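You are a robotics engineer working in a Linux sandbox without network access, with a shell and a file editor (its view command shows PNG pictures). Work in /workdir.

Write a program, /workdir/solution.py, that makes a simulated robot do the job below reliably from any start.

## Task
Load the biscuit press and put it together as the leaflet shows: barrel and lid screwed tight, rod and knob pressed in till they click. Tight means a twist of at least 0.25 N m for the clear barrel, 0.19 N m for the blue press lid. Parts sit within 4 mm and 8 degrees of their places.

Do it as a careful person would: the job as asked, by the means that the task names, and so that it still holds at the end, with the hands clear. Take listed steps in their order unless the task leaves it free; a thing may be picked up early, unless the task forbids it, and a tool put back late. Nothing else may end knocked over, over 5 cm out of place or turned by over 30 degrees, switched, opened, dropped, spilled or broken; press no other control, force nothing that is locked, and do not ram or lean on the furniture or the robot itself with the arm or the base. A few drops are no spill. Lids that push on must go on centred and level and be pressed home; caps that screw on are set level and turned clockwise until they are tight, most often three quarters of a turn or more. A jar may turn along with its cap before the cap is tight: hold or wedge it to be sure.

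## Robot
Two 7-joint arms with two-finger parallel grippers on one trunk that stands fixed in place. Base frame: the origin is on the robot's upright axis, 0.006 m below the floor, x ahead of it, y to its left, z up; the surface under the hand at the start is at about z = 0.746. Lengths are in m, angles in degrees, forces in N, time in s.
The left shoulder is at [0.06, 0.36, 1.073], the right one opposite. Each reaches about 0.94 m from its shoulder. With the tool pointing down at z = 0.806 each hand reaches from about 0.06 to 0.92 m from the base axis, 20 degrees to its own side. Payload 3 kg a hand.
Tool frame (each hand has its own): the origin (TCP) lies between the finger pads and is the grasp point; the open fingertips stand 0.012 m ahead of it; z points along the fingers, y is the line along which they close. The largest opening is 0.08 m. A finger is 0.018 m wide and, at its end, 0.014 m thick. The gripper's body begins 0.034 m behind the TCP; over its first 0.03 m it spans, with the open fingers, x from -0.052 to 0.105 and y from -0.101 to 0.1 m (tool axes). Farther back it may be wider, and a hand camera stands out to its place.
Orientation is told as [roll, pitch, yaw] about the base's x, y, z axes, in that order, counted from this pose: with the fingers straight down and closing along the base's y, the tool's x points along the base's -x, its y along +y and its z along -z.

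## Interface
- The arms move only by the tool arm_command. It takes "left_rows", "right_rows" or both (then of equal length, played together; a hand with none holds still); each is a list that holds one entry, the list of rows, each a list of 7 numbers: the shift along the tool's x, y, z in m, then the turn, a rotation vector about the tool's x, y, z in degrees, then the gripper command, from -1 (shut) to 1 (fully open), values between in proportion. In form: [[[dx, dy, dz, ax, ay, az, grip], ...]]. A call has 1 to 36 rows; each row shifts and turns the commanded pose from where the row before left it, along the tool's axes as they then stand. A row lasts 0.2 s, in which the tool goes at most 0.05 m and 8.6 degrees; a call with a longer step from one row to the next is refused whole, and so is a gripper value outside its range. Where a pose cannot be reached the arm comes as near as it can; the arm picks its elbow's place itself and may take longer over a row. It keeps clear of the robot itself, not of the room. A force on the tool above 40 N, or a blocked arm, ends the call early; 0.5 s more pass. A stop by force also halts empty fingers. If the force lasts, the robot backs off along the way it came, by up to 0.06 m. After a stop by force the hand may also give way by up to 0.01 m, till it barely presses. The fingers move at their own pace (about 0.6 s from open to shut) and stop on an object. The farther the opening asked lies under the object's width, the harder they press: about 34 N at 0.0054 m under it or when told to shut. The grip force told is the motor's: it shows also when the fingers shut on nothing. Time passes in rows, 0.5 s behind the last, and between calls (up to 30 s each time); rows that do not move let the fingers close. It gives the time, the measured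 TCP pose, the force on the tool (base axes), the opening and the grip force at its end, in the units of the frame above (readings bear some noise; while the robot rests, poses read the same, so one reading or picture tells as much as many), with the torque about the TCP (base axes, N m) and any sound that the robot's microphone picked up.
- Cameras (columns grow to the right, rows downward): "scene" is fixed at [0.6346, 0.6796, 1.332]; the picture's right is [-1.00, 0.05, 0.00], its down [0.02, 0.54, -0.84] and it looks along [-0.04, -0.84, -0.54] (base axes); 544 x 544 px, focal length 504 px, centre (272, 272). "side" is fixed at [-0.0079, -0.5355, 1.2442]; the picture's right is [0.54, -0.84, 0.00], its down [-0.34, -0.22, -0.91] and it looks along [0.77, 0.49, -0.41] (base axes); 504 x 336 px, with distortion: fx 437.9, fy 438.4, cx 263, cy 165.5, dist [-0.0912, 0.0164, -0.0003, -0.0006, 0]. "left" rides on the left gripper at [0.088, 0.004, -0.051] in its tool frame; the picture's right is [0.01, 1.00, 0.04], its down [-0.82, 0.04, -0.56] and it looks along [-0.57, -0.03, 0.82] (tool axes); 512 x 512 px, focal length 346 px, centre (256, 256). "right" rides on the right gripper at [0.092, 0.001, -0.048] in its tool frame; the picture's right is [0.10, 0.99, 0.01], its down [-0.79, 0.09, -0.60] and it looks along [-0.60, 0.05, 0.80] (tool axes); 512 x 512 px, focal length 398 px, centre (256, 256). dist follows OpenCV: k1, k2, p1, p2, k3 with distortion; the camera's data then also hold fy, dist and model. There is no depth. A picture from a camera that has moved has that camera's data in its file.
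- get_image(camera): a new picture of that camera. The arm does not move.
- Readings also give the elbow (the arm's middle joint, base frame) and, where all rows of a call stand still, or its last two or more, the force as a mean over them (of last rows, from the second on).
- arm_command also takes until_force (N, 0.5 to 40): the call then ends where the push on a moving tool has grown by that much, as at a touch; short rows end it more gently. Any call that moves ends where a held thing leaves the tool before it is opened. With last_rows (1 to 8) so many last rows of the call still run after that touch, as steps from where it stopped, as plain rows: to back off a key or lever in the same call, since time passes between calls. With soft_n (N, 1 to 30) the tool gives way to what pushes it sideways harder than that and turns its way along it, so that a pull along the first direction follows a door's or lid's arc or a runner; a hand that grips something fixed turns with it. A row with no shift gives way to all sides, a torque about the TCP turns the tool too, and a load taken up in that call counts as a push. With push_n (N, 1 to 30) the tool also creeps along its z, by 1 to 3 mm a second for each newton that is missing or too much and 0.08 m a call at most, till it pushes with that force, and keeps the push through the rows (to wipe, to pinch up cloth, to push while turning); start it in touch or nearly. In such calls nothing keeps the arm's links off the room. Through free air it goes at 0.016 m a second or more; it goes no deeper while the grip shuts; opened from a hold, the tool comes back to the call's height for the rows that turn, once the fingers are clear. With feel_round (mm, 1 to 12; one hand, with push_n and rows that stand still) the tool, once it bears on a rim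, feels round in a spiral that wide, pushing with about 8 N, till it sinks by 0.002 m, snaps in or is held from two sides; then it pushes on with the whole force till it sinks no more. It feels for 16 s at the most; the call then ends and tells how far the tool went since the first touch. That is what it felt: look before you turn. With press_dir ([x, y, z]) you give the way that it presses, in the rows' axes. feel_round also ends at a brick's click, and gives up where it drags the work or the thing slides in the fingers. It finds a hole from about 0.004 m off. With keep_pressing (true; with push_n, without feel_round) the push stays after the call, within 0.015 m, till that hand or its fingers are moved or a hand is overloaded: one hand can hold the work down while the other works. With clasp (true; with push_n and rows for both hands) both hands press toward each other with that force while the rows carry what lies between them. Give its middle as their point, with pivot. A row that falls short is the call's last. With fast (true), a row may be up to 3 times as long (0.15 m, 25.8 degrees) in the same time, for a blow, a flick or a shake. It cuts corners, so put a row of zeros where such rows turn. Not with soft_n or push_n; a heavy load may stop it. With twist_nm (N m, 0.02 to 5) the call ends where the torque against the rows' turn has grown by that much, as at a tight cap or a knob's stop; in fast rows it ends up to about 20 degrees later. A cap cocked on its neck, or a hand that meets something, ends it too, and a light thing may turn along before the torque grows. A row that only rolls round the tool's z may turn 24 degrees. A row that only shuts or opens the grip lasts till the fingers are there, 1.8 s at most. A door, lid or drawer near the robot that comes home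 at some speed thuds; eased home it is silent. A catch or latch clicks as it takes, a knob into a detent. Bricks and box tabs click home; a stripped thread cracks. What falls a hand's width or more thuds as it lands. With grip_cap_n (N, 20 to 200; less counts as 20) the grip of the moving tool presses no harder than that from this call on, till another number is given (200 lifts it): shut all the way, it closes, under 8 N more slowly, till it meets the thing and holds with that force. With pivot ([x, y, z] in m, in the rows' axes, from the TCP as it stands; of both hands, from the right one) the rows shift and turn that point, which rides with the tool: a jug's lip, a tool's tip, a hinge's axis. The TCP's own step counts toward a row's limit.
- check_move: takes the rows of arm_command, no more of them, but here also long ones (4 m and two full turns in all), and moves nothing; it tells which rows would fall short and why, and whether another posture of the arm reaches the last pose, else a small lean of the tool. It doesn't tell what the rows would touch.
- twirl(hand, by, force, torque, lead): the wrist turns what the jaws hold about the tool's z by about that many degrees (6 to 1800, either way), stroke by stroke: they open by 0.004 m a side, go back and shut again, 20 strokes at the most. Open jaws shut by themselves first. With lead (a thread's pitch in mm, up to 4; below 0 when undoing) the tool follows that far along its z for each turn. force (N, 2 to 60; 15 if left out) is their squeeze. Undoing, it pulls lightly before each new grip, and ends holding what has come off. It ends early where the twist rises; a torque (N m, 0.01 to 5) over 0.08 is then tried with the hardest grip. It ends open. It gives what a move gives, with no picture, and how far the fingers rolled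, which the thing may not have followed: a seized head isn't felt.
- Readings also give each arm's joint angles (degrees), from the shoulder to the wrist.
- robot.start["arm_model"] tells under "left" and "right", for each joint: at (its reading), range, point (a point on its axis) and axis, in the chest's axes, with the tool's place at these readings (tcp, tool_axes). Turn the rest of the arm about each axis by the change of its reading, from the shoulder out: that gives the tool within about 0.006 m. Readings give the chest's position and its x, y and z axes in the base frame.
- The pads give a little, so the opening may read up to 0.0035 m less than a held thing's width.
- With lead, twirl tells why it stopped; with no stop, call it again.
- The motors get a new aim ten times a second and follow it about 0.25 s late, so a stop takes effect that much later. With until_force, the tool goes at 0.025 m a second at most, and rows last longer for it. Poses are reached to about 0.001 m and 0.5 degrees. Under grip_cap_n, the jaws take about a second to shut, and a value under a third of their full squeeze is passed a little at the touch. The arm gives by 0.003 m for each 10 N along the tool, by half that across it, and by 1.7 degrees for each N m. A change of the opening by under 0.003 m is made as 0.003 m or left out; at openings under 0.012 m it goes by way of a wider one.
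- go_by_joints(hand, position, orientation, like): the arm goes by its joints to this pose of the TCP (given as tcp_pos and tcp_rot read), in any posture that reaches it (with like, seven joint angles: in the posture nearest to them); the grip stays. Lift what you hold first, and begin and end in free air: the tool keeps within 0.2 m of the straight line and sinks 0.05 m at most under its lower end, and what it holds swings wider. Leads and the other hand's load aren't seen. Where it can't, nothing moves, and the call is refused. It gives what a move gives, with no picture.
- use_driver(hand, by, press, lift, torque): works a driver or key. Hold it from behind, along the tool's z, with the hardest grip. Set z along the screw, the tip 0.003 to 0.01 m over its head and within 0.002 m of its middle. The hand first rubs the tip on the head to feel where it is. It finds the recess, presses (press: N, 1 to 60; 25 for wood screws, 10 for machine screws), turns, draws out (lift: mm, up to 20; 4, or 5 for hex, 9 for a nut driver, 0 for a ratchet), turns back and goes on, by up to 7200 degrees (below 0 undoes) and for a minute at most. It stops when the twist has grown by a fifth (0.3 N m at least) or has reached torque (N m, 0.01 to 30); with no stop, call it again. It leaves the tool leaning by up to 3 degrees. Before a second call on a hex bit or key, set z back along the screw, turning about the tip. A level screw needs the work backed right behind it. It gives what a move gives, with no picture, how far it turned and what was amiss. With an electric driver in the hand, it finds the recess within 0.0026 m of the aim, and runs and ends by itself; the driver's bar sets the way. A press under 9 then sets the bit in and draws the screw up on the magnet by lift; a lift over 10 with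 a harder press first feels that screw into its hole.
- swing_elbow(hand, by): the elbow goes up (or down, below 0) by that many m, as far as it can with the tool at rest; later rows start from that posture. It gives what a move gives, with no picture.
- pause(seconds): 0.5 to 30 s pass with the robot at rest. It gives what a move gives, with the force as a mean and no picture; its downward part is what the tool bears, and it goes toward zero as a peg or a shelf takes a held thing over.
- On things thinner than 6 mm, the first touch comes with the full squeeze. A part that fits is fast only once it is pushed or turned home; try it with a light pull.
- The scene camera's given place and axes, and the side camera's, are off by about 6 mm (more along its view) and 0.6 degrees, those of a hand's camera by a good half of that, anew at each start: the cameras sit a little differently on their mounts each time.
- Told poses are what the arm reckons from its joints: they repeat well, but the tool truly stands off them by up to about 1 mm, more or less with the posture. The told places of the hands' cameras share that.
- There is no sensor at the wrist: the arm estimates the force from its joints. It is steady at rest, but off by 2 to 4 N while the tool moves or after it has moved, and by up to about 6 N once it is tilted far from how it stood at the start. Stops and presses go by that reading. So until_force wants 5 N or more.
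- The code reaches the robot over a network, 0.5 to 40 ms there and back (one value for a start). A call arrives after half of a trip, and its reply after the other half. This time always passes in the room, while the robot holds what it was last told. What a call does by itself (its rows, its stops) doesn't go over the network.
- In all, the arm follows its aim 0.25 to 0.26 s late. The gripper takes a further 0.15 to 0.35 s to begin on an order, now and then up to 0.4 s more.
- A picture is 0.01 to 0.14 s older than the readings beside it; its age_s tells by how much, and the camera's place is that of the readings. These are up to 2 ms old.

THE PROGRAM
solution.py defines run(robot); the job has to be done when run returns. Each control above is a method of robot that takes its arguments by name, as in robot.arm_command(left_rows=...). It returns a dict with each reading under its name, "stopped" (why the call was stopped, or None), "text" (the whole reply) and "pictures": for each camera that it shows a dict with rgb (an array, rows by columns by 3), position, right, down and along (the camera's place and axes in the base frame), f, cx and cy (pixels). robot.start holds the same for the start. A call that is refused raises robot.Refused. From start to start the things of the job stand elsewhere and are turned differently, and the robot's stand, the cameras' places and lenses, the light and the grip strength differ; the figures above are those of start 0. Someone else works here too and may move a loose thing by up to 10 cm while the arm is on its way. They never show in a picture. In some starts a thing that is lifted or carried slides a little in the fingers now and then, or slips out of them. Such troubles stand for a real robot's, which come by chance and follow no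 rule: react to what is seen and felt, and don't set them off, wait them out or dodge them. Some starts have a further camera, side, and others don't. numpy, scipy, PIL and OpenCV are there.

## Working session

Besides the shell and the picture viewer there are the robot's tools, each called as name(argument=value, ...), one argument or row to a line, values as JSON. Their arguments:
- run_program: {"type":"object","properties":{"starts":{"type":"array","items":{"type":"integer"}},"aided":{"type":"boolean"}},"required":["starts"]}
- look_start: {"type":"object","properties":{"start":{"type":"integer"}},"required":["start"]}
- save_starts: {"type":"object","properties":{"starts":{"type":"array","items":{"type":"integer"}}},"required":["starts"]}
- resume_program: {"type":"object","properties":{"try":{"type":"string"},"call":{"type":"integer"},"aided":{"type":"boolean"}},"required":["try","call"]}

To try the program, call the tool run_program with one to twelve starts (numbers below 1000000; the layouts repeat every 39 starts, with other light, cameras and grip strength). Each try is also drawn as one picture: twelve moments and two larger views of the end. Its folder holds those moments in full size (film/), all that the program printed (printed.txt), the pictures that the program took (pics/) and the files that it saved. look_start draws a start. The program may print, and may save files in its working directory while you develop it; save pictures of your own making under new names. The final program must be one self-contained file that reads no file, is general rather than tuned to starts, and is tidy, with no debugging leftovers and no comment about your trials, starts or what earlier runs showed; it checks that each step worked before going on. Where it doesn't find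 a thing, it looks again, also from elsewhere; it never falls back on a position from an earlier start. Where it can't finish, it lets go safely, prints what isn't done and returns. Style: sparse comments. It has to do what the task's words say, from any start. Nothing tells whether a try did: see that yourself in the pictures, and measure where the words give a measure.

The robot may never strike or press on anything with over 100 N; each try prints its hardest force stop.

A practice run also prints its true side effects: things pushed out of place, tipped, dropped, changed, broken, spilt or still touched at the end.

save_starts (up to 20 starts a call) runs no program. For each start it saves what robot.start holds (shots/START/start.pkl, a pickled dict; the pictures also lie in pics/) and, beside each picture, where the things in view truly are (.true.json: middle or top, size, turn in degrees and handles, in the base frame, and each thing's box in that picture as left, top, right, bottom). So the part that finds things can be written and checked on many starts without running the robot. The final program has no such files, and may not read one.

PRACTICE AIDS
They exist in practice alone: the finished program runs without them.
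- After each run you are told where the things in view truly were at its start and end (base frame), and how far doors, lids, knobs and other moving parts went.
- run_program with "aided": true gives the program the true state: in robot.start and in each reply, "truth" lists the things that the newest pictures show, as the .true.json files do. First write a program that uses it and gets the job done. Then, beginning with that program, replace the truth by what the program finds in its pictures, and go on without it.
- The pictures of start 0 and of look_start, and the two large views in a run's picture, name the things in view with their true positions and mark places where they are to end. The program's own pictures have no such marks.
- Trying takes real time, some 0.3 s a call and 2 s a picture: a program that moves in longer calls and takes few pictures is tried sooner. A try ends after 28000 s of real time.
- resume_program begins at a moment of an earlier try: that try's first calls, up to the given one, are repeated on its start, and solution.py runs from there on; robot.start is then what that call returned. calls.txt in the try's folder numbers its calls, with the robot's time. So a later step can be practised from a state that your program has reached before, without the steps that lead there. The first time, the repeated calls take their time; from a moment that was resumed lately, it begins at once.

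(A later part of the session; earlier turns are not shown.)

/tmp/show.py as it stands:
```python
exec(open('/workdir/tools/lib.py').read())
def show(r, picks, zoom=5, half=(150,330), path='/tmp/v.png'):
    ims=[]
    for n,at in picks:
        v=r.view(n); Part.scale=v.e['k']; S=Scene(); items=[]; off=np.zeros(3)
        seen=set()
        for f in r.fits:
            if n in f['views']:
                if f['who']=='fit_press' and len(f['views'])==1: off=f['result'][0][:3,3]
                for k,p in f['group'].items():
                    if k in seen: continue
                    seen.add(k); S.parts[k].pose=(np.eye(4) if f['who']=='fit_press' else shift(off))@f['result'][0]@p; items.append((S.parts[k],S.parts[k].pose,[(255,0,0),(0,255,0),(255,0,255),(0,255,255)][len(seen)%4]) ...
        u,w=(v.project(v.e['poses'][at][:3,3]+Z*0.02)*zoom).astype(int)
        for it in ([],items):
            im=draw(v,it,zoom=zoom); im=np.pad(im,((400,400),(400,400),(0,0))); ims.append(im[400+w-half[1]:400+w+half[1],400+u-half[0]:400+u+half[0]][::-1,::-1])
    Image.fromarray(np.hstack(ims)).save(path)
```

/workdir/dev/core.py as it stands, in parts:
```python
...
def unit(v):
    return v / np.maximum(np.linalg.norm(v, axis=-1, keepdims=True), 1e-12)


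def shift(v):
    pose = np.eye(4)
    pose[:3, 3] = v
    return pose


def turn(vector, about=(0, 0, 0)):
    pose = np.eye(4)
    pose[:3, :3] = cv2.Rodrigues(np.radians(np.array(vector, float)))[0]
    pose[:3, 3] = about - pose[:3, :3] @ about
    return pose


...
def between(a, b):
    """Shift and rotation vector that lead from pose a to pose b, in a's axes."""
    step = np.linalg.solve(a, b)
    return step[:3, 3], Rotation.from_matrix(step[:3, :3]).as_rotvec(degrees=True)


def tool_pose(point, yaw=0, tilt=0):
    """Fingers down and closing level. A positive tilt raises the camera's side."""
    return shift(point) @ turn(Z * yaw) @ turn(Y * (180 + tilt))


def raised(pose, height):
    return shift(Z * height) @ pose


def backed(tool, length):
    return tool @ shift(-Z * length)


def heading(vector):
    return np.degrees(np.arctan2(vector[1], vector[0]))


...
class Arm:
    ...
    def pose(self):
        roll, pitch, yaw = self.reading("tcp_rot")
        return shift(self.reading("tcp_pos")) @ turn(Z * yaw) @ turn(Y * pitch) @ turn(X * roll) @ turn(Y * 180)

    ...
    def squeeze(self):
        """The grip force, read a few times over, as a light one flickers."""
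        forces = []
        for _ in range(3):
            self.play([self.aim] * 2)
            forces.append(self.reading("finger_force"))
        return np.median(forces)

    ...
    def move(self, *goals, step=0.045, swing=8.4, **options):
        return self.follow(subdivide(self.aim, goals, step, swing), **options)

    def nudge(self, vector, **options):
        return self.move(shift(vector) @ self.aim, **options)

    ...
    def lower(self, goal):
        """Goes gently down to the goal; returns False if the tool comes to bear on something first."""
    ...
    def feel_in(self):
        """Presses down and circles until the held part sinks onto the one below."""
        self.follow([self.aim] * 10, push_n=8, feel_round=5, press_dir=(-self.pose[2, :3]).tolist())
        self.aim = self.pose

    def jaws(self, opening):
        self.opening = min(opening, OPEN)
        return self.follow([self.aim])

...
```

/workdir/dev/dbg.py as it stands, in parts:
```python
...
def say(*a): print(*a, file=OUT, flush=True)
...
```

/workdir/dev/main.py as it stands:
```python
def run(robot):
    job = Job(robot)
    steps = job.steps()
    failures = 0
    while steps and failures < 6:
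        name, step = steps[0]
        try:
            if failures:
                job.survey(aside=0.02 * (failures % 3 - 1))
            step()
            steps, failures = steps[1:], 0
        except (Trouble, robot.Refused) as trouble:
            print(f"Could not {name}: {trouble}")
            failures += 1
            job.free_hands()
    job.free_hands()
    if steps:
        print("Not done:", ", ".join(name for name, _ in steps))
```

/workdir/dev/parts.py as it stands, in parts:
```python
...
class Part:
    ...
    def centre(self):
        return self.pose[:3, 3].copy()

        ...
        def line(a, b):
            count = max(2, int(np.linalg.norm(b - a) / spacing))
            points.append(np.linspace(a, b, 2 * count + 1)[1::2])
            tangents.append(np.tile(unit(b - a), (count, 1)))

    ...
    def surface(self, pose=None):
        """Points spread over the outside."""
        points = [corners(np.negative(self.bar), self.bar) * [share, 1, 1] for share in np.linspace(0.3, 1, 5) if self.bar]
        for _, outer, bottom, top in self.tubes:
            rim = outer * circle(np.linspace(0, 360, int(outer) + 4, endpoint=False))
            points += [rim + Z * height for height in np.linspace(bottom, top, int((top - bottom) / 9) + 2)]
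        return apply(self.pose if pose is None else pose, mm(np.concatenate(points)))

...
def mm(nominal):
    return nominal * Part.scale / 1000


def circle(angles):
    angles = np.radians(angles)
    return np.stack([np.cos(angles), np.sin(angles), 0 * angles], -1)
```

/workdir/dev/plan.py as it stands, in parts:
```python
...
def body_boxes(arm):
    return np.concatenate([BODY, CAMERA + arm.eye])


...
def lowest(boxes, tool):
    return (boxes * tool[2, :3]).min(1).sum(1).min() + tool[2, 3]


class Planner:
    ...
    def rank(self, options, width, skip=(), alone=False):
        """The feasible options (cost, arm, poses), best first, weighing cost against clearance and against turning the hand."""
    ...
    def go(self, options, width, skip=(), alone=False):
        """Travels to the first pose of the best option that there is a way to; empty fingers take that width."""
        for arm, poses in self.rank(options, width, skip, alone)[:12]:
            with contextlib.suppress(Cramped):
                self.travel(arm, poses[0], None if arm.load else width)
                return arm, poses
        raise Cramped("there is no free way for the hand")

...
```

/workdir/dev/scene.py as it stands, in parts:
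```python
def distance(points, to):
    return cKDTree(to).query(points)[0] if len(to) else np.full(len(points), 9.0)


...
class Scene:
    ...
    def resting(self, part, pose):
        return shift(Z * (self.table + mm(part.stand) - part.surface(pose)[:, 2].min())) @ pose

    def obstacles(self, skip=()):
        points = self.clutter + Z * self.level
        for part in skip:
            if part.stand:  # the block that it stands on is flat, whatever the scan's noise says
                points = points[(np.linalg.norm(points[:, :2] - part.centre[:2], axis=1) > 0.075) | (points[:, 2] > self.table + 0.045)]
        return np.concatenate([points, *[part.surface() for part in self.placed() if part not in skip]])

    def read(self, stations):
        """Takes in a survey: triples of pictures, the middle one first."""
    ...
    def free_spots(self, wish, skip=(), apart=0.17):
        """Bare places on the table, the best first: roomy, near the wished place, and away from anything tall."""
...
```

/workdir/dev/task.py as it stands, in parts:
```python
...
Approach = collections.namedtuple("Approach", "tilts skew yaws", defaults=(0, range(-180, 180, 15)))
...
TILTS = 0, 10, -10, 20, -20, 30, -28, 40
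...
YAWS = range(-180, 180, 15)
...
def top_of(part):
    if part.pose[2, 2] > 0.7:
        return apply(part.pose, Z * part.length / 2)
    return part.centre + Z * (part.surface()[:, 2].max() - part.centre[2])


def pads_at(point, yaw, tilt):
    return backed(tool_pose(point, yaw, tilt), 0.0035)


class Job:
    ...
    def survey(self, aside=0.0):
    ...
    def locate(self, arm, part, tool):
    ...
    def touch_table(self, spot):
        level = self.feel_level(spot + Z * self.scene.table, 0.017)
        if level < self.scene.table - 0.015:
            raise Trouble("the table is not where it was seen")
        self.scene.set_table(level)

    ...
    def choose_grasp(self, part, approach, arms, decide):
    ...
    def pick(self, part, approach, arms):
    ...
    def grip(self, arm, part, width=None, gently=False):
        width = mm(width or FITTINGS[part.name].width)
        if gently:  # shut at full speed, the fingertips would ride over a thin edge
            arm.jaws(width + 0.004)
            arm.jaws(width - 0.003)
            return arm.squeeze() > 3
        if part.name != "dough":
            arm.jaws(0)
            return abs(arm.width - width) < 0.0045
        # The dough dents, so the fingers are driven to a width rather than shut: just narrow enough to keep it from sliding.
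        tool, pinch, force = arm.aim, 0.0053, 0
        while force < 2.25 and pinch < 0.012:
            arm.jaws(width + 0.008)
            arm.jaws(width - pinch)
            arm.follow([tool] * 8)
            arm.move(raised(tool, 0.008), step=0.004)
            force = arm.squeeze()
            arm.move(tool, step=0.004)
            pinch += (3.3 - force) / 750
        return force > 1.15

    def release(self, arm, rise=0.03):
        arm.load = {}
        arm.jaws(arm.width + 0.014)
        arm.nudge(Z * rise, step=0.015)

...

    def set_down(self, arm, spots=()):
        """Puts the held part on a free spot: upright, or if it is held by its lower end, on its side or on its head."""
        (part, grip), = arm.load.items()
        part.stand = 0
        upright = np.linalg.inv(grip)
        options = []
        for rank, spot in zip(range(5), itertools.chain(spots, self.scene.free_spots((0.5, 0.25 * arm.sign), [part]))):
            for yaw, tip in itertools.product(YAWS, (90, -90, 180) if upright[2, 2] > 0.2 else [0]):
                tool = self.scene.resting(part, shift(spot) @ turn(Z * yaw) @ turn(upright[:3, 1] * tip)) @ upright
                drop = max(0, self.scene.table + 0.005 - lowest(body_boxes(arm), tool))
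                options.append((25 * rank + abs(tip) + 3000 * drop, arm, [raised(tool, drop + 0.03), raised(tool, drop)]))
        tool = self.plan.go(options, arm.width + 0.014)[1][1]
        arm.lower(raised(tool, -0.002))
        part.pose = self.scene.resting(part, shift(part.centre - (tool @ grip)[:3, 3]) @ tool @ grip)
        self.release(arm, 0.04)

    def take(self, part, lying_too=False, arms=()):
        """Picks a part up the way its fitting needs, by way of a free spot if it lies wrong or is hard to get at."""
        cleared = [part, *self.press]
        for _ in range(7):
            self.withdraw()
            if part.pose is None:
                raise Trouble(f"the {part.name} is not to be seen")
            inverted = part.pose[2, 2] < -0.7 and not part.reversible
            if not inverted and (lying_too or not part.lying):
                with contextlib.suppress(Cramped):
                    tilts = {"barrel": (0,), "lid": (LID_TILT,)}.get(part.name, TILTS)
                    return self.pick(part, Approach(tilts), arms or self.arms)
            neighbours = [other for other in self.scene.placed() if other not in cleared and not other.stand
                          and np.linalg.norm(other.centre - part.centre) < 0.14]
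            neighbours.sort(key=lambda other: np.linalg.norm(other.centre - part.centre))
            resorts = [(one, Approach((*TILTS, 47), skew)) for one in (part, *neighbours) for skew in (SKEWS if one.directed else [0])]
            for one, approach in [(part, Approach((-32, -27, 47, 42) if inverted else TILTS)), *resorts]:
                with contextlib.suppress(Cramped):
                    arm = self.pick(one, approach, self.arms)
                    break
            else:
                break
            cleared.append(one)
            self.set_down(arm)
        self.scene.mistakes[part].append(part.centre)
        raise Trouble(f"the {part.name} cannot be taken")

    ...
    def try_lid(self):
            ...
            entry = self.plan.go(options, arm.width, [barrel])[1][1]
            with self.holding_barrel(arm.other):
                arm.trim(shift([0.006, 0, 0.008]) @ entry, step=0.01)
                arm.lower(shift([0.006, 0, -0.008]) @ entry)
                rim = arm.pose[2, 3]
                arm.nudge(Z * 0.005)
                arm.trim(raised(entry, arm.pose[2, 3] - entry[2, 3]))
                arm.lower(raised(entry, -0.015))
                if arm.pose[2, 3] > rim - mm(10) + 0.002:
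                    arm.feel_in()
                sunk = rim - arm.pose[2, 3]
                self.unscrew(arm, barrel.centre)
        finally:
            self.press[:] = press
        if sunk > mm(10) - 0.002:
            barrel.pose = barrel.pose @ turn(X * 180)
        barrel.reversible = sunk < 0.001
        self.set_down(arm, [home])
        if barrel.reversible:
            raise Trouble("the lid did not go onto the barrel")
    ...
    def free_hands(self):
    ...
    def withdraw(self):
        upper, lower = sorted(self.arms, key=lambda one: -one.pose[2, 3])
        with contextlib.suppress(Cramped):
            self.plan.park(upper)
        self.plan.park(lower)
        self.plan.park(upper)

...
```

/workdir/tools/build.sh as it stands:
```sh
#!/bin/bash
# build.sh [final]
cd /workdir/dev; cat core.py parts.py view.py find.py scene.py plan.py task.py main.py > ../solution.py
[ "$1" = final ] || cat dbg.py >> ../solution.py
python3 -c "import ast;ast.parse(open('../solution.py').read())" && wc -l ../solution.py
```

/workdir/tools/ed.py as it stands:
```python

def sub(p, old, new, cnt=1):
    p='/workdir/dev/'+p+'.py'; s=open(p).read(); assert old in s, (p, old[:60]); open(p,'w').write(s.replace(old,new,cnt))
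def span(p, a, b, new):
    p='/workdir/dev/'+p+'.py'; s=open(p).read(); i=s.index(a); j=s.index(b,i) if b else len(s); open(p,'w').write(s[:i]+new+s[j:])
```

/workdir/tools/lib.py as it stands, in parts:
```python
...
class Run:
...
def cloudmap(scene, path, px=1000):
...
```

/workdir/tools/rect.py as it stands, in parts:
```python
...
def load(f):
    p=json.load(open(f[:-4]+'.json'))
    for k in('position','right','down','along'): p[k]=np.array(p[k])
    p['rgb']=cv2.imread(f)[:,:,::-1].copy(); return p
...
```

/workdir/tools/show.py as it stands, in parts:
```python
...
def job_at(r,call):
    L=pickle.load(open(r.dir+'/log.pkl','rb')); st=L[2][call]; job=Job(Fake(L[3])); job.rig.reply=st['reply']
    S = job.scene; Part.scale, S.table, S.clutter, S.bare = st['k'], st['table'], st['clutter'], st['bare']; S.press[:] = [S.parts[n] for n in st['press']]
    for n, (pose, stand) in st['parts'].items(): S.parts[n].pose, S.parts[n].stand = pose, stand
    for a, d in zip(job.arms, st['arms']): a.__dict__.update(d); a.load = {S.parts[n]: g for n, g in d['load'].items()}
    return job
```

```bash
cd /workdir && cat > /tmp/a.py <<'E'
exec(open('/workdir/tools/show.py').read())
ims=[]
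for d in '047_start154 070_start193 053_start158 063_start189'.split():
    r=Run(d); job=job_at(r,109); h=job.parts['handle']; print(d,h.centre.round(3),h.pose[2,2],r.log[30]['T'].get('handle'))
    cloudmap(job.scene,'/tmp/b.png',1000); im=cv2.imread('/tmp/b.png'); u,v=int((0.75-h.centre[1])*1000),int((1.15-h.centre[0])*1000)
    ims.append(cv2.resize(np.pad(im,((200,200),(200,200),(0,0)))[v+50:v+350,u+50:u+350],(400,400)))
cv2.imwrite('/tmp/a.png',np.hstack(ims))
E
python3 -W ignore /tmp/a.py
```

```text
047_start154 [0.972 0.244 0.747] 1.0 {'name': 'black cross handle', 'centre': [0.774, -0.281, 0.746], 'size': [0.084, 0.022, 0.016], 'yaw': -8.0, 'tilt': 0, 'foot_top_z': [0.738, 0.754], 'call': 94}
070_start193 [ 0.774 -0.278  0.746] 1.0 {'name': 'black cross handle', 'centre': [0.774, -0.281, 0.746], 'size': [0.084, 0.022, 0.016], 'yaw': -8.0, 'tilt': 0, 'foot_top_z': [0.738, 0.754], 'call': 94}
053_start158 [ 0.867 -0.133  0.745] 1.0 {'name': 'black cross handle', 'centre': [0.868, -0.137, 0.746], 'size': [0.08, 0.021, 0.015], 'yaw': 78.0, 'tilt': 0, 'foot_top_z': [0.739, 0.754], 'call': 94}
063_start189 [ 0.779 -0.245  0.74 ] 1.0 {'name': 'black cross handle', 'centre': [0.778, -0.252, 0.741], 'size': [0.09, 0.024, 0.017], 'yaw': 87.0, 'tilt': 0, 'foot_top_z': [0.732, 0.749], 'call': 94}
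```

View /tmp/a.png

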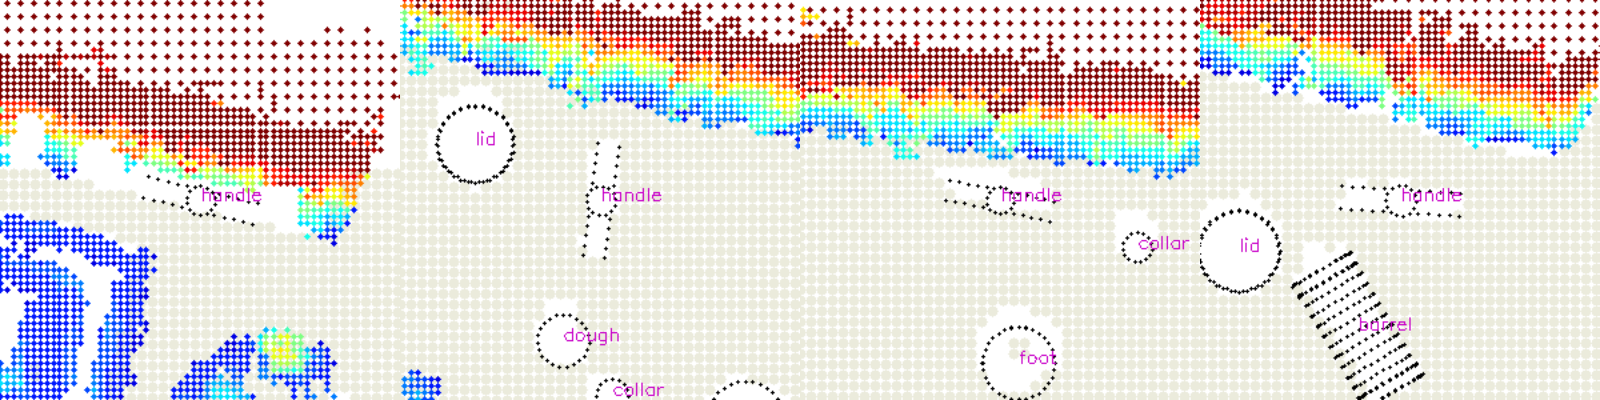

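```bash
cd /workdir && cat > /tmp/e.py <<'E'
exec(open('tools/ed.py').read())
sub('task','''                if arm.pose[2, 3] > rim - mm(10) + 0.002:
                    arm.feel_in()
                sunk = rim - arm.pose[2, 3]
''','''                before, sunk = -1, rim - arm.pose[2, 3]
                while before + 0.001 < sunk < mm(10) - 0.002:
                    arm.feel_in()
                    before, sunk = sunk, rim - arm.pose[2, 3]
''')
sub('task','''    def take(self, part''','''    def drag(self, part):
        """Draws a bar out from where the hand has no room across it, with a fingertip on either of its arms."""
        away = 0.07 * part.pose[:3, 1] * -np.sign(part.pose[:3, 1] @ part.centre)

        def options(arms):
            for arm, half, tilt in itertools.product(arms, (90, -90), TILTS):
                tool = backed(tool_pose(top_of(part), heading(part.pose[:3, 0]) + half, tilt), 0.012)
                tool = shift(0.009 * np.sign(tilt) * tool[:3, 0]) @ tool  # the fingertips' lower edge bears
                yield abs(tilt), arm, [raised(tool, 0.02), tool, shift(away) @ tool]

        arm, poses = self.plan.rank([*options(self.arms)], mm(30), [part])[0]
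        self.locate(arm, part, poses[1])
        self.plan.go([*options([arm])], mm(30), [part])
        arm.lower(raised(arm.aim, -0.028))
        arm.nudge(-Z * 0.002)
        arm.nudge(away, step=0.003)
        arm.nudge(Z * 0.03, step=0.01)
        part.pose = shift(away) @ part.pose

    def take(self, part''')
E
python3 /tmp/e.py; cat > exp.py <<'E'
s.touch_table(next(s.scene.free_spots((0.5, 0))))
h = s.parts['handle']
s.withdraw()
s.drag(h)
s.take(h)
E
echo "070_start197 109 exec" > resume.txt; bash tools/build.sh
```

```text
2128 ../solution.py
```

resume_program(
  try="070_start197",
  call=109,
  aided=true,
)

```text
start 197: the program ran to its end; ended at 154 s after 43 calls; force stops 0; side effects: none; picture: runs/072_start197/film.png
truly, at the start (base frame, m): press foot middle [0.746, -0.151, 0.75], turned -111.0 degrees; star disc middle [0.6, 0.161, 0.77], turned -140.0 degrees; chilled dough log middle [0.607, -0.114, 0.777], turned -112.0 degrees; white piston middle [0.509, -0.228, 0.752], turned -111.0 degrees; red dosing collar middle [0.832, -0.24, 0.747], turned -167.0 degrees; black cross handle middle [0.868, -0.137, 0.746], turned 78.0 degrees; clear barrel middle [0.657, 0.021, 0.761], turned -112.0 degrees; piston rod middle [0.57, 0.098, 0.786], turned -56.0 degrees; blue press lid middle [0.528, -0.008, 0.751], turned -149.0 degrees; blue end knob middle [0.56, -0.067, 0.748], turned 18.0 degrees; parts holder middle [0.588, 0.132, 0.753], turned -117.0 degrees; red lollipop middle [0.804, 0.243, 0.777], turned -123.0 degrees; biscuit fence middle [0.766, 0.291, 0.763], turned -123.0 degrees; biscuit chimney middle [0.666, 0.409, 0.756], turned -99.0 degrees; biscuit tree middle [0.842, 0.302, 0.778], turned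 -123.0 degrees; biscuit rack middle [0.817, 0.316, 0.747], turned -123.0 degrees
truly, at the end (base frame, m): press foot middle [0.746, -0.151, 0.75], turned -111.0 degrees; star disc middle [0.6, 0.161, 0.77], turned -140.0 degrees; chilled dough log middle [0.607, -0.114, 0.777], turned -112.0 degrees; white piston middle [0.509, -0.228, 0.752], turned -111.0 degrees; red dosing collar middle [0.832, -0.24, 0.747], turned -167.0 degrees; black cross handle middle [0.456, -0.304, 0.746], turned 121.0 degrees; clear barrel middle [0.657, 0.021, 0.761], turned -112.0 degrees; piston rod middle [0.57, 0.098, 0.786], turned -56.0 degrees; blue press lid middle [0.528, -0.008, 0.751], turned -149.0 degrees; blue end knob middle [0.56, -0.067, 0.748], turned 18.0 degrees; biscuit chimney middle [0.666, 0.409, 0.756], turned -99.0 degrees
```

```bash
cd /workdir && cut -c1-170 runs/072_start197/trace.txt
```

```text
  . 110 go/travel r 18 78 [430.3 8.6 777.4] [-0 -0 0] F [-1 0 -0] Tz 0.03 0.05 w 0.0 21.4  [31 29 12 131 -16 22 56]
  . 111 lower/trim r 23 82 [431.4 8.3 750.9] [0 -0 0] F [-1 1 -2] Tz -0.02 0.07 w 0.0 21.6 !! {'stopped': 'stopped in row 16 (right hand)'} 
  . 112 lower/nudge r 3 83 [431.5 8.4 750.9] [0 -0 0] F [-3 -1 6] Tz -0.03 0.07 w 0.0 21.7  
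  . 113 lower/nudge r 1 83 [431.4 8.4 750.9] [0 -0 0] F [-1 1 -2] Tz -0.02 0.07 w 0.0 20.9  
  . 114 feel_level/trim r 1 84 [431.9 8.5 778.5] [0 -0 0] F [-1 -0 -2] Tz -0.21 0.1 w 0.0 21.7  
  . 115 park/travel r 18 88 [423.5 -434.1 1089.2] [0 22 0] F [-2 1 0] Tz -0.01 -0.04 w 0.0 21.3  [5 -18 -13 132 -7 88 -5]
  . 116 go/travel r 18 93 [843.5 -133.1 825.4] [-20 0 78] F [2 -1 -1] Tz 0.03 0.06 w 79.9 0.1  [16 60 2 67 -19 37 -48]
  . 119 locate/circle_round r 6 95 [844.7 -134.0 824.9] [0 -20 -12] F [-1 2 -1] Tz -0.03 0.14 w 79.9 0.0  
  fit locate handle [118, 121] moved [-1.1 1.0 -0.0] rot 2.2 err [-0.1 -0.3 0.5] tilt 0 grow -0.1% score 0.35 0.30
  fit locate handle [118, 121] moved [-1.2 1.2 -0.1] rot 7.5 err [-0.2 -0.1 0.4] tilt 0 grow -0.4% score 0.69 0.69
  fit locate handle [118, 121] moved [-1.0 1.2 -0.1] rot 0.5 err [-0.1 -0.1 0.4] tilt 0 grow -0.5% score 0.70 0.70
  fit locate handle [118, 121] moved [-1.1 1.1 -0.1] rot -7.0 err [-0.1 -0.2 0.4] tilt 0 grow -0.4% score 0.70 0.70
  fit locate handle [118, 121] moved [-1.2 0.9 0.0] rot -4.7 err [-0.2 -0.4 0.5] tilt 0 grow -0.1% score 0.41 0.38
  . 122 go/travel r 2 98 [871.3 -138.3 788.5] [0 -20 -11] F [-0 -1 -1] Tz 0.05 0.11 w 28.9 0.0  [22 72 -12 50 1 41 31]
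  . 123 lower/trim r 15 101 [873.0 -138.0 768.5] [0 -20 -11] F [-1 -0 -2] Tz 0.04 0.11 w 28.9 0.0 !! {'stopped': 'stopped in row 14 (right hand)'} 
  . 124 lower/nudge r 3 102 [872.9 -138.4 768.5] [0 -20 -11] F [-0 -0 2] Tz 0.01 0.11 w 28.9 0.1  
  . 125 lower/nudge r 1 103 [872.5 -138.4 768.5] [-0 -20 -12] F [-1 -0 0] Tz 0.05 0.11 w 28.9 0.1  
  . 126 drag/nudge r 1 104 [872.5 -137.9 768.4] [0 -20 -12] F [-5 -2 8] Tz 0.12 0.12 w 28.9 0.0  
  . 127 drag/nudge r 24 109 [805.3 -124.0 768.2] [0 -20 -12] F [-0 -2 3] Tz -0.01 0.12 w 28.9 0.1  
  . 128 drag/nudge r 3 110 [804.1 -124.5 797.0] [-0 -20 -12] F [1 -0 -2] Tz 0.07 0.11 w 28.9 0.1  
  . 129 park/travel r 18 115 [422.7 -433.4 1090.2] [0 22 -0] F [-0 2 -2] Tz 0.01 0.08 w 28.9 0.1  [21 -21 -28 133 -11 88 -1]
  . 130 JOINTS r 116 [21 -21 -28 133 -11 88 -1] [-5 -18 -4 133 -4 87 -8] 
 > pick 130 handle  
  . 131 go/travel r 18 121 [790.2 -146.7 825.5] [20 0 -22] F [-0 1 0] Tz -0.11 -0.08 w 79.9 0.0  [7 51 9 82 16 37 22]
  . 134 locate/circle_round r 6 123 [790.5 -148.1 825.3] [-0 -20 68] F [-1 -0 -3] Tz 0.0 -0.02 w 79.9 0.0  
  fit locate handle [133, 136] moved [2.2 -0.6 -0.1] rot 7.2 err [-0.4 -0.3 0.3] tilt 0 grow -0.4% score 0.69 0.69
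  fit locate handle [133, 136] moved [2.5 -0.7 -0.1] rot 0.2 err [-0.1 -0.4 0.2] tilt 0 grow -0.7% score 0.69 0.70
  fit locate handle [133, 136] moved [2.2 -0.6 -0.1] rot -6.0 err [-0.3 -0.2 0.3] tilt 0 grow -0.3% score 0.66 0.64
  . 137 go/travel r 2 126 [800.7 -124.0 780.0] [-0 -20 67] F [0 -1 -1] Tz 0.01 0.0 w 36.6 0.1  [-1 62 23 75 -6 35 -54]
  . 138 reach/trim r 6 127 [801.7 -124.7 754.9] [-0 -20 67] F [-2 -1 1] Tz -0.01 0.01 w 36.6 0.1  
  . 139 grip/jaws r 1 128 [801.7 -124.7 754.9] [-0 -20 67] F [-2 -1 1] Tz 0.0 0.02 w 20.0 31.5  
  . 140 pick/nudge r 3 130 [800.8 -124.2 784.1] [-0 -20 67] F [-0 1 -1] Tz -0.08 0.07 w 20.0 31.0  
  . 141 gripping/squeeze r 2 130 [801.6 -124.6 784.9] [-0 -20 67] F [-1 -2 -2] Tz 0.0 0.07 w 20.0 31.0  
  . 142 gripping/squeeze r 2 131 [801.6 -124.6 784.9] [-0 -20 67] F [-1 -2 -2] Tz -0.02 0.06 w 20.0 31.2  
  . 143 gripping/squeeze r 2 132 [801.6 -124.5 784.9] [-0 -20 67] F [-1 -2 -2] Tz -0.05 0.07 w 20.0 31.1  
 > set_down 143 right
  . 144 go/travel r 31 140 [456.4 -305.3 784.6] [0 -20 109] F [-0 -1 -0] Tz -0.06 0.08 w 20.0 31.3  [-52 26 48 151 -4 20 -111]
  . 145 lower/trim r 16 144 [456.6 -305.8 755.1] [0 -20 109] F [-1 -2 -1] Tz -0.12 0.08 w 20.0 30.5 !! {'stopped': 'stopped in row 16 (right hand)'} 
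  . 146 lower/nudge r 3 145 [456.8 -305.8 755.0] [-0 -20 109] F [-2 -1 7] Tz -0.23 0.09 w 20.0 31.1  
  . 147 lower/nudge r 1 145 [455.9 -305.4 754.8] [0 -20 109] F [-2 -1 1] Tz -0.32 0.08 w 20.0 31.1  
  . 148 release/jaws r 1 146 [455.9 -305.4 754.8] [0 -20 109] F [-2 -1 0] Tz -0.3 0.08 w 33.7 0.0  
  . 149 release/nudge r 3 147 [455.9 -305.8 794.5] [0 -20 109] F [-1 -1 -0] Tz -0.29 0.11 w 33.7 0.0  
  . 150 park/travel r 16 151 [421.6 -434.3 1089.4] [0 22 -0] F [-0 -2 -2] Tz -0.17 0.01 w 33.7 0.1  [-84 -46 61 131 26 95 -41]
  . 151 JOINTS r 154 [-84 -46 61 131 26 95 -41] [-6 -18 -4 133 -4 87 -8] 
END t 154 k 0.9568 table 0.7389 cpu 4
SEAT
```

```bash
cd /workdir && cat > /tmp/e.py <<'E'
exec(open('tools/ed.py').read())
span('task','    def set_down(self','    def take(self','''    def set_down(self, arm, spots=()):
        """Puts the held part on a free spot: upright, or if it is held by its lower end, on its side or on its head."""
        (part, grip), = arm.load.items()
        part.stand = 0
        upright = np.linalg.inv(grip)
        tips = (90, -90, 180) if upright[2, 2] > 0.2 else [0]
        # Where the hand cannot get low enough, a squat part is put down on its rim and rights itself.
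        toppling = np.degrees(np.arctan2(2 * part.radius, part.length))
        leans = [(tip, share * (90 - toppling if tip % 180 else toppling)) for tip in tips for share in (0, 0.22, -0.22, 0.44, -0.44)]
        nearby = self.scene.free_spots(part.centre[:2].clip((0.48, -0.3), (0.6, 0.3)), [part])
        options = []
        for rank, spot in zip(range(5), itertools.chain(spots, nearby)):
            for yaw, (tip, lean) in itertools.product(YAWS, leans):
                tool = self.scene.resting(part, shift(spot) @ turn(Z * yaw) @ turn(upright[:3, 1] * (tip + lean))) @ upright
                drop = max(0, self.scene.table + 0.005 - lowest(body_boxes(arm), tool))
                cost = 25 * rank + abs(tip) + 2 * abs(lean) + 6000 * drop + 0.15 * np.linalg.norm(between(arm.pose, tool)[1])
                options.append((cost, arm, [raised(tool, drop + 0.03), raised(tool, drop)]))
        tool = self.plan.go(options, arm.width + 0.014)[1][1]
        arm.lower(raised(tool, -0.002))
        part.pose = self.scene.resting(part, shift(part.centre) @ levelled(tool @ grip))
        self.release(arm, 0.04)

    def drag(self, part):
        """Draws a bar out from where the hand has no room across it, with a fingertip on either of its arms."""
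        things, shell = self.scene.obstacles([part]), part.surface()

        def clearance(way):
            return distance(np.vstack(np.linspace(shell + 0.4 * way, shell + way, 5)), things).min() - 0.3 * way @ unit(part.centre)

        def options(arms):
            for arm, half, tilt in itertools.product(arms, (90, -90), TILTS):
                tool = backed(tool_pose(top_of(part), heading(part.pose[:3, 0]) + half, tilt), 0.012)
                tool = shift(0.009 * np.sign(tilt) * tool[:3, 0]) @ tool  # the fingertips' lower edge bears
                yield abs(tilt), arm, [raised(tool, 0.02), tool, shift(away) @ tool]

        away = max(0.07 * circle(np.arange(0, 360, 20)), key=clearance)
        arm, poses = self.plan.rank([*options(self.arms)], mm(30), [part])[0]
        self.locate(arm, part, poses[1])
        self.plan.go([*options([arm])], mm(30), [part])
        arm.lower(raised(arm.aim, -0.028))
        arm.move(raised(arm.aim, -0.002), shift(away - Z * 0.002) @ arm.aim, step=0.003)
        arm.nudge(Z * 0.03, step=0.01)
        part.pose = shift(away) @ part.pose

''')
sub('task','''        for _ in range(7):
            self.withdraw()''','''        for attempt in range(8):
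            self.withdraw()''')
sub('task','''                    return self.pick(part, Approach(tilts), arms or self.arms)
''','''                    return self.pick(part, Approach(tilts), arms or self.arms)
                with contextlib.suppress(Cramped):
                    if part.bar and attempt < 2:
                        self.drag(part)
                        continue
''')
sub('task','''def pads_at(''','''def levelled(pose):
    """The nearest orientation in which the part stands or lies."""
    axis = pose[:3, 2]
    goal = unit(axis * (Z if abs(axis[2]) > 0.7 else 1 - Z))
    return turn(unit(np.cross(axis, goal)) * np.degrees(np.arccos(min(1, axis @ goal)))) @ shift(-pose[:3, 3]) @ pose


def pads_at(''')
sub('main','failures < 6','failures < 8')
E
python3 /tmp/e.py; cat tools/ed.py; sed -n '/def set_down/,/def take/p' dev/task.py | tail -5; grep -n "force" runs/070_start192/trace.txt runs/070_start184/trace.txt | grep -v "changed" | cut -c1-260
```

```text
def sub(p, old, new, cnt=1):
    p='/workdir/dev/'+p+'.py'; s=open(p).read(); assert old in s, (p, old[:60]); open(p,'w').write(s.replace(old,new,cnt))
def span(p, a, b, new):
    p='/workdir/dev/'+p+'.py'; s=open(p).read(); i=s.index(a); j=s.index(b,i) if b else len(s); open(p,'w').write(s[:i]+new+s[j:])
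        arm.move(raised(arm.aim, -0.002), shift(away - Z * 0.002) @ arm.aim, step=0.003)
        arm.nudge(Z * 0.03, step=0.01)
        part.pose = shift(away) @ part.pose

    def take(self, part, lying_too=False, arms=()):
runs/070_start192/trace.txt:64:  . 124 grip/jaws l 1 138 [710.9 16.2 755.6] [-0 -0 15] F [-2 -2 -1] Tz -0.01 -0.12 w 54.1 44.7 !! {'stopped': 'stopped in row 1 (left hand): the force on the tool passed its limit at 73 '} 
runs/070_start184/trace.txt:68:  . 127 lower/trim l 17 141 [481.2 -0.4 750.1] [0 -0 0] F [0 0 0] Tz 0.0 -0.18 oz 1088.0 w 53.2 36.5 !! {'stopped': 'stopped in row 17 (left hand): the force on the tool passed its limit at 40'} 
```

```bash
cd /workdir && sed -n 57,69p runs/070_start192/trace.txt | cut -c1-200; sed -n 62,71p runs/070_start184/trace.txt | cut -c1-200; grep -H "passed its limit" runs/0[3-7]*/trace.txt | sed 's/runs.//; s/.trace.txt//; s/\[.*\] Tz.* w / w /; s/!!.*limit//' | cut -c1-120; grep -n "^124\|^123" runs/070_start192/calls.txt
```

```text
 > pick 115 foot  
  . 116 go/travel l 18 129 [707.0 15.2 813.4] [0 -0 -75] F [-0 -0 2] Tz -0.03 -0.2 w 79.6 0.1  [22 52 8 79 -8 49 -43]
  . 119 locate/circle_round l 6 132 [707.1 15.6 812.9] [-0 0 15] F [-1 -1 -0] Tz 0.04 -0.23 w 79.6 0.0  
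  fit locate foot [118, 121] moved [0.4 -0.1 -0.1] rot 0.0 err [-0.1 1.4 -1.0] tilt 0 grow 0.0% score 0.62 0.64
  fit locate foot [118, 121] moved [0.9 0.4 -0.1] rot 0.0 err [0.4 1.9 -1.0] tilt 0 grow -0.1% score 0.72 0.75
  . 122 go/travel l 1 135 [710.9 17.1 785.8] [0 -0 15] F [0 -1 -1] Tz 0.0 -0.1 w 70.7 0.2  [35 56 -9 77 10 49 38]
  . 123 reach/trim l 7 137 [710.2 17.2 754.5] [0 -0 15] F [0 -1 -1] Tz -0.02 -0.13 w 70.7 0.0  
  . 124 grip/jaws l 1 138 [710.9 16.2 755.6] [-0 -0 15] F [-2 -2 -1] Tz -0.01 -0.12 w 54.1 44.7 !! {'stopped': 'stopped in row 1 (left hand): the force on the tool passed its limit at 73 '} 
  . 125 pick/nudge l 3 140 [711.1 16.3 786.8] [-0 -0 15] F [2 -1 -2] Tz 0.0 -0.1 w 53.7 44.8  
 > set_down 125 left 
  . 126 go/travel l 21 146 [456.5 -64.8 784.8] [0 -0 15] F [-1 -1 -0] Tz 0.11 -0.04 w 53.7 44.6  [54 33 -7 119 7 28 57]
  . 127 lower/trim l 16 149 [455.8 -64.1 766.3] [0 -0 15] F [0 0 1] Tz 0.11 0.0 w 53.7 44.5 !! {'stopped': 'stopped in row 13 (left hand):'} 
  . 128 lower/nudge l 3 150 [456.1 -64.4 766.3] [0 -0 15] F [1 -1 6] Tz 0.18 -0.02 w 53.7 45.0  
  . 122 go/travel l 1 129 [586.1 15.7 780.4] [-0 0 0] F [0 -1 1] Tz 0.0 -0.12 oz 1088.0 w 68.8 0.0  [40 40 -7 108 8 33 28]
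  . 123 reach/trim l 7 131 [585.8 15.7 749.8] [-0 0 0] F [1 -1 4] Tz 0.08 -0.1 oz 1088.0 w 68.8 0.0  
  . 124 grip/jaws l 1 133 [586.1 15.8 750.1] [0 -0 0] F [2 -1 2] Tz 0.09 -0.11 oz 1088.0 w 53.2 36.9  
  . 125 pick/nudge l 3 134 [585.6 15.6 779.7] [0 0 0] F [1 0 -2] Tz 0.04 -0.11 oz 1087.9 w 53.2 36.2  
 > set_down 125 left 
  . 126 go/travel l 6 137 [480.0 -0.7 781.0] [0 0 0] F [0 2 -0] Tz 0.01 -0.15 oz 1087.9 w 53.2 37.0  [48 31 -6 125 8 25 35]
  . 127 lower/trim l 17 141 [481.2 -0.4 750.1] [0 -0 0] F [0 0 0] Tz 0.0 -0.18 oz 1088.0 w 53.2 36.5 !! {'stopped': 'stopped in row 17 (left hand): the force on the tool passed its limit at 40'} 
  . 128 lower/nudge l 3 142 [481.4 -1.0 750.4] [0 -0 0] F [-1 3 8] Tz -0.02 -0.17 oz 1088.0 w 53.2 37.2  
  . 129 lower/nudge l 1 143 [480.6 -1.0 750.2] [0 -0 0] F [1 1 -1] Tz 0.1 -0.19 oz 1088.0 w 53.2 36.7  
  . 130 release/jaws l 1 144 [480.7 -1.0 750.2] [0 -0 0] F [1 1 -0] Tz 0.09 -0.18 oz 1088.0 w 67.2 0.1  
031_start124:  . 353 tighten_barrel/trim r 3 508  w 47.3 33.8  at 56'} 
031_start137:  . 667 set_down/travel l 24 894  w 22.0 36.0  at 42 '} 
032_start121:  . 75 lower/trim r 12 96  w 9.9 0.1  at 40'} 
050_start156:  . 485 grip/jaws l 1 542  w 29.3 0.0  at 68 '} 
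059_start164:  . 124 grip/jaws r 1 137  w 62.2 25.6  at 40'} 
059_start165:  . 197 insert/trim l 1 238  w 48.3 41.1  at 40 '} 
059_start165:  . 288 try_lid/nudge r 8 393  w 58.7 37.3  at 46'} 
059_start165:  . 291 go/travel r 17 399  w 59.1 39.3  at 5'} 
059_start165:  . 296 go/travel r 11 408  w 59.1 39.1  at 57'} 
070_start184:  . 127 lower/trim l 17 141  w 53.2 36.5  at 40'} 
070_start192:  . 124 grip/jaws l 1 138  w 54.1 44.7  at 73 '} 
123:123 137.0 s arm_command
124:124 138.0 s arm_command
```

```bash
cd /workdir && cat > /tmp/e.py <<'E'
exec(open('tools/ed.py').read())
span('task','    def set_down(self','    def drag(self','''    def landings(self, arm, tip):
        """Costs and tool poses that put the held part on the table at the origin, tipped about the closing line."""
        (part, grip), = arm.load.items()
        upright = np.linalg.inv(grip)
        toppling = np.degrees(np.arctan2(2 * part.radius, part.length))
        # Where the hand cannot get low enough, a squat part is put down on its rim and rights itself.
        for lean in np.linspace(-0.45, 0.45, 9) * (90 - toppling if tip % 180 else toppling):
            tool = self.scene.resting(part, turn(upright[:3, 1] * (tip + lean))) @ upright
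            drop = max(0, self.scene.table + 0.005 - lowest(body_boxes(arm), tool))
            yield abs(tip) + abs(lean) + 4000 * drop, raised(tool, drop)

    def set_down(self, arm, spots=()):
        """Puts the held part on a free spot: upright, or if it is held by its lower end, on its side or on its head."""
        (part, grip), = arm.load.items()
        part.stand = 0
        landings = [min(self.landings(arm, tip), key=lambda item: item[0]) for tip in ((90, -90, 180) if grip[2, 2] > 0.2 else [0])]
        nearby = self.scene.free_spots(part.centre[:2].clip((0.48, -0.3), (0.6, 0.3)), [part])
        options = []
        for (rank, spot), yaw, (cost, landing) in itertools.product(zip(range(5), itertools.chain(spots, nearby)), YAWS, landings):
            tool = shift(spot) @ turn(Z * yaw) @ landing
            turning = np.linalg.norm(between(arm.pose, tool)[1])
            options.append((cost + 25 * rank + 0.15 * turning, arm, [raised(tool, 0.03), tool]))
        tool = self.plan.go(options, arm.width + 0.014)[1][1]
        arm.lower(raised(tool, -0.002))
        part.pose = self.scene.resting(part, shift(part.centre) @ levelled(tool @ grip))
        self.release(arm, 0.04)

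''')
sub('task','''        if gently:  # shut at full speed, the fingertips would ride over a thin edge
            arm.jaws(width + 0.004)
            arm.jaws(width - 0.003)
            return arm.squeeze() > 3
        if part.name != "dough":
            arm.jaws(0)
            return abs(arm.width - width) < 0.0045
''','''        if part.name != "dough":
            arm.jaws(width + 0.004)  # at full speed the fingers would strike the part, or ride over a thin edge
            arm.jaws(width - 0.003 if gently else 0)
            return arm.squeeze() > 3 if gently else abs(arm.width - width) < 0.0045
''')
E
python3 /tmp/e.py
```

```text
(no output)
```

```bash
cd /workdir && cat > exp.py <<'E'
s.touch_table(next(s.scene.free_spots((0.5, 0))))
for name in ('collar', 'knob', 'piston'):
    p = s.parts[name]
    say('EXP lay', name)
    s.withdraw()
    arm = s.pick(p, Approach((-32, -27, 47, 42)), s.arms)
    arm.load = {p: arm.load[p] @ turn(X * 180)}
    s.set_down(arm)
    p.pose = p.pose @ turn(X * 180)
    if name != 'collar':
        say('EXP invert', name)
        try:
            s.withdraw()
            arm, (_, tool) = s.choose_grasp(p, Approach(TILTS), s.arms, s.plan.rank)[0]
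            s.locate(arm, p, tool)
            p.pose = p.pose @ turn(X * 180)
            s.locate = lambda *a: None
            arm = s.pick(p, Approach(TILTS), s.arms)
            del s.locate
            s.set_down(arm)
            p.pose = p.pose @ turn(X * 180)
        except Trouble as e:
            say('EXP trouble', e); s.__dict__.pop('locate', 0); s.free_hands(); s.survey()
    for i in range(3):
        say('EXP take', name)
        try:
            s.set_down(s.take(p)); break
        except Trouble as e:
            say('EXP trouble', e); s.free_hands(); s.survey()
E
echo "070_start197 109 exec" > resume.txt; bash tools/build.sh
```

```text
2150 ../solution.py
```

resume_program(
  try="070_start197",
  call=109,
  aided=true,
)

```text
start 197: the program ran to its end; ended at 914 s after 763 calls; force stops 0; side effects: none; picture: runs/073_start197/film.png
truly, at the start (base frame, m): press foot middle [0.746, -0.151, 0.75], turned -111.0 degrees; star disc middle [0.6, 0.161, 0.77], turned -140.0 degrees; chilled dough log middle [0.607, -0.114, 0.777], turned -112.0 degrees; white piston middle [0.509, -0.228, 0.752], turned -111.0 degrees; red dosing collar middle [0.832, -0.24, 0.747], turned -167.0 degrees; black cross handle middle [0.868, -0.137, 0.746], turned 78.0 degrees; clear barrel middle [0.657, 0.021, 0.761], turned -112.0 degrees; piston rod middle [0.57, 0.098, 0.786], turned -56.0 degrees; blue press lid middle [0.528, -0.008, 0.751], turned -149.0 degrees; blue end knob middle [0.56, -0.067, 0.748], turned 18.0 degrees; parts holder middle [0.588, 0.132, 0.753], turned -117.0 degrees; red lollipop middle [0.804, 0.243, 0.777], turned -123.0 degrees; biscuit fence middle [0.766, 0.291, 0.763], turned -123.0 degrees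; biscuit chimney middle [0.666, 0.409, 0.756], turned -99.0 degrees; biscuit tree middle [0.842, 0.302, 0.778], turned -123.0 degrees; biscuit rack middle [0.817, 0.316, 0.747], turned -123.0 degrees
truly, at the end (base frame, m): press foot middle [0.746, -0.151, 0.75], turned -111.0 degrees; star disc middle [0.6, 0.161, 0.77], turned -140.0 degrees; chilled dough log middle [0.607, -0.114, 0.777], turned -112.0 degrees; white piston middle [0.436, -0.221, 0.754], turned 176.0 degrees; red dosing collar middle [0.56, -0.313, 0.747], turned 150.0 degrees; black cross handle middle [0.868, -0.137, 0.746], turned 78.0 degrees; clear barrel middle [0.657, 0.021, 0.761], turned -112.0 degrees; piston rod middle [0.57, 0.098, 0.786], turned -56.0 degrees; blue press lid middle [0.528, -0.008, 0.751], turned -149.0 degrees; blue end knob middle [0.464, -0.088, 0.748], turned 29.0 degrees; biscuit chimney middle [0.666, 0.409, 0.756], turned -99.0 degrees
```

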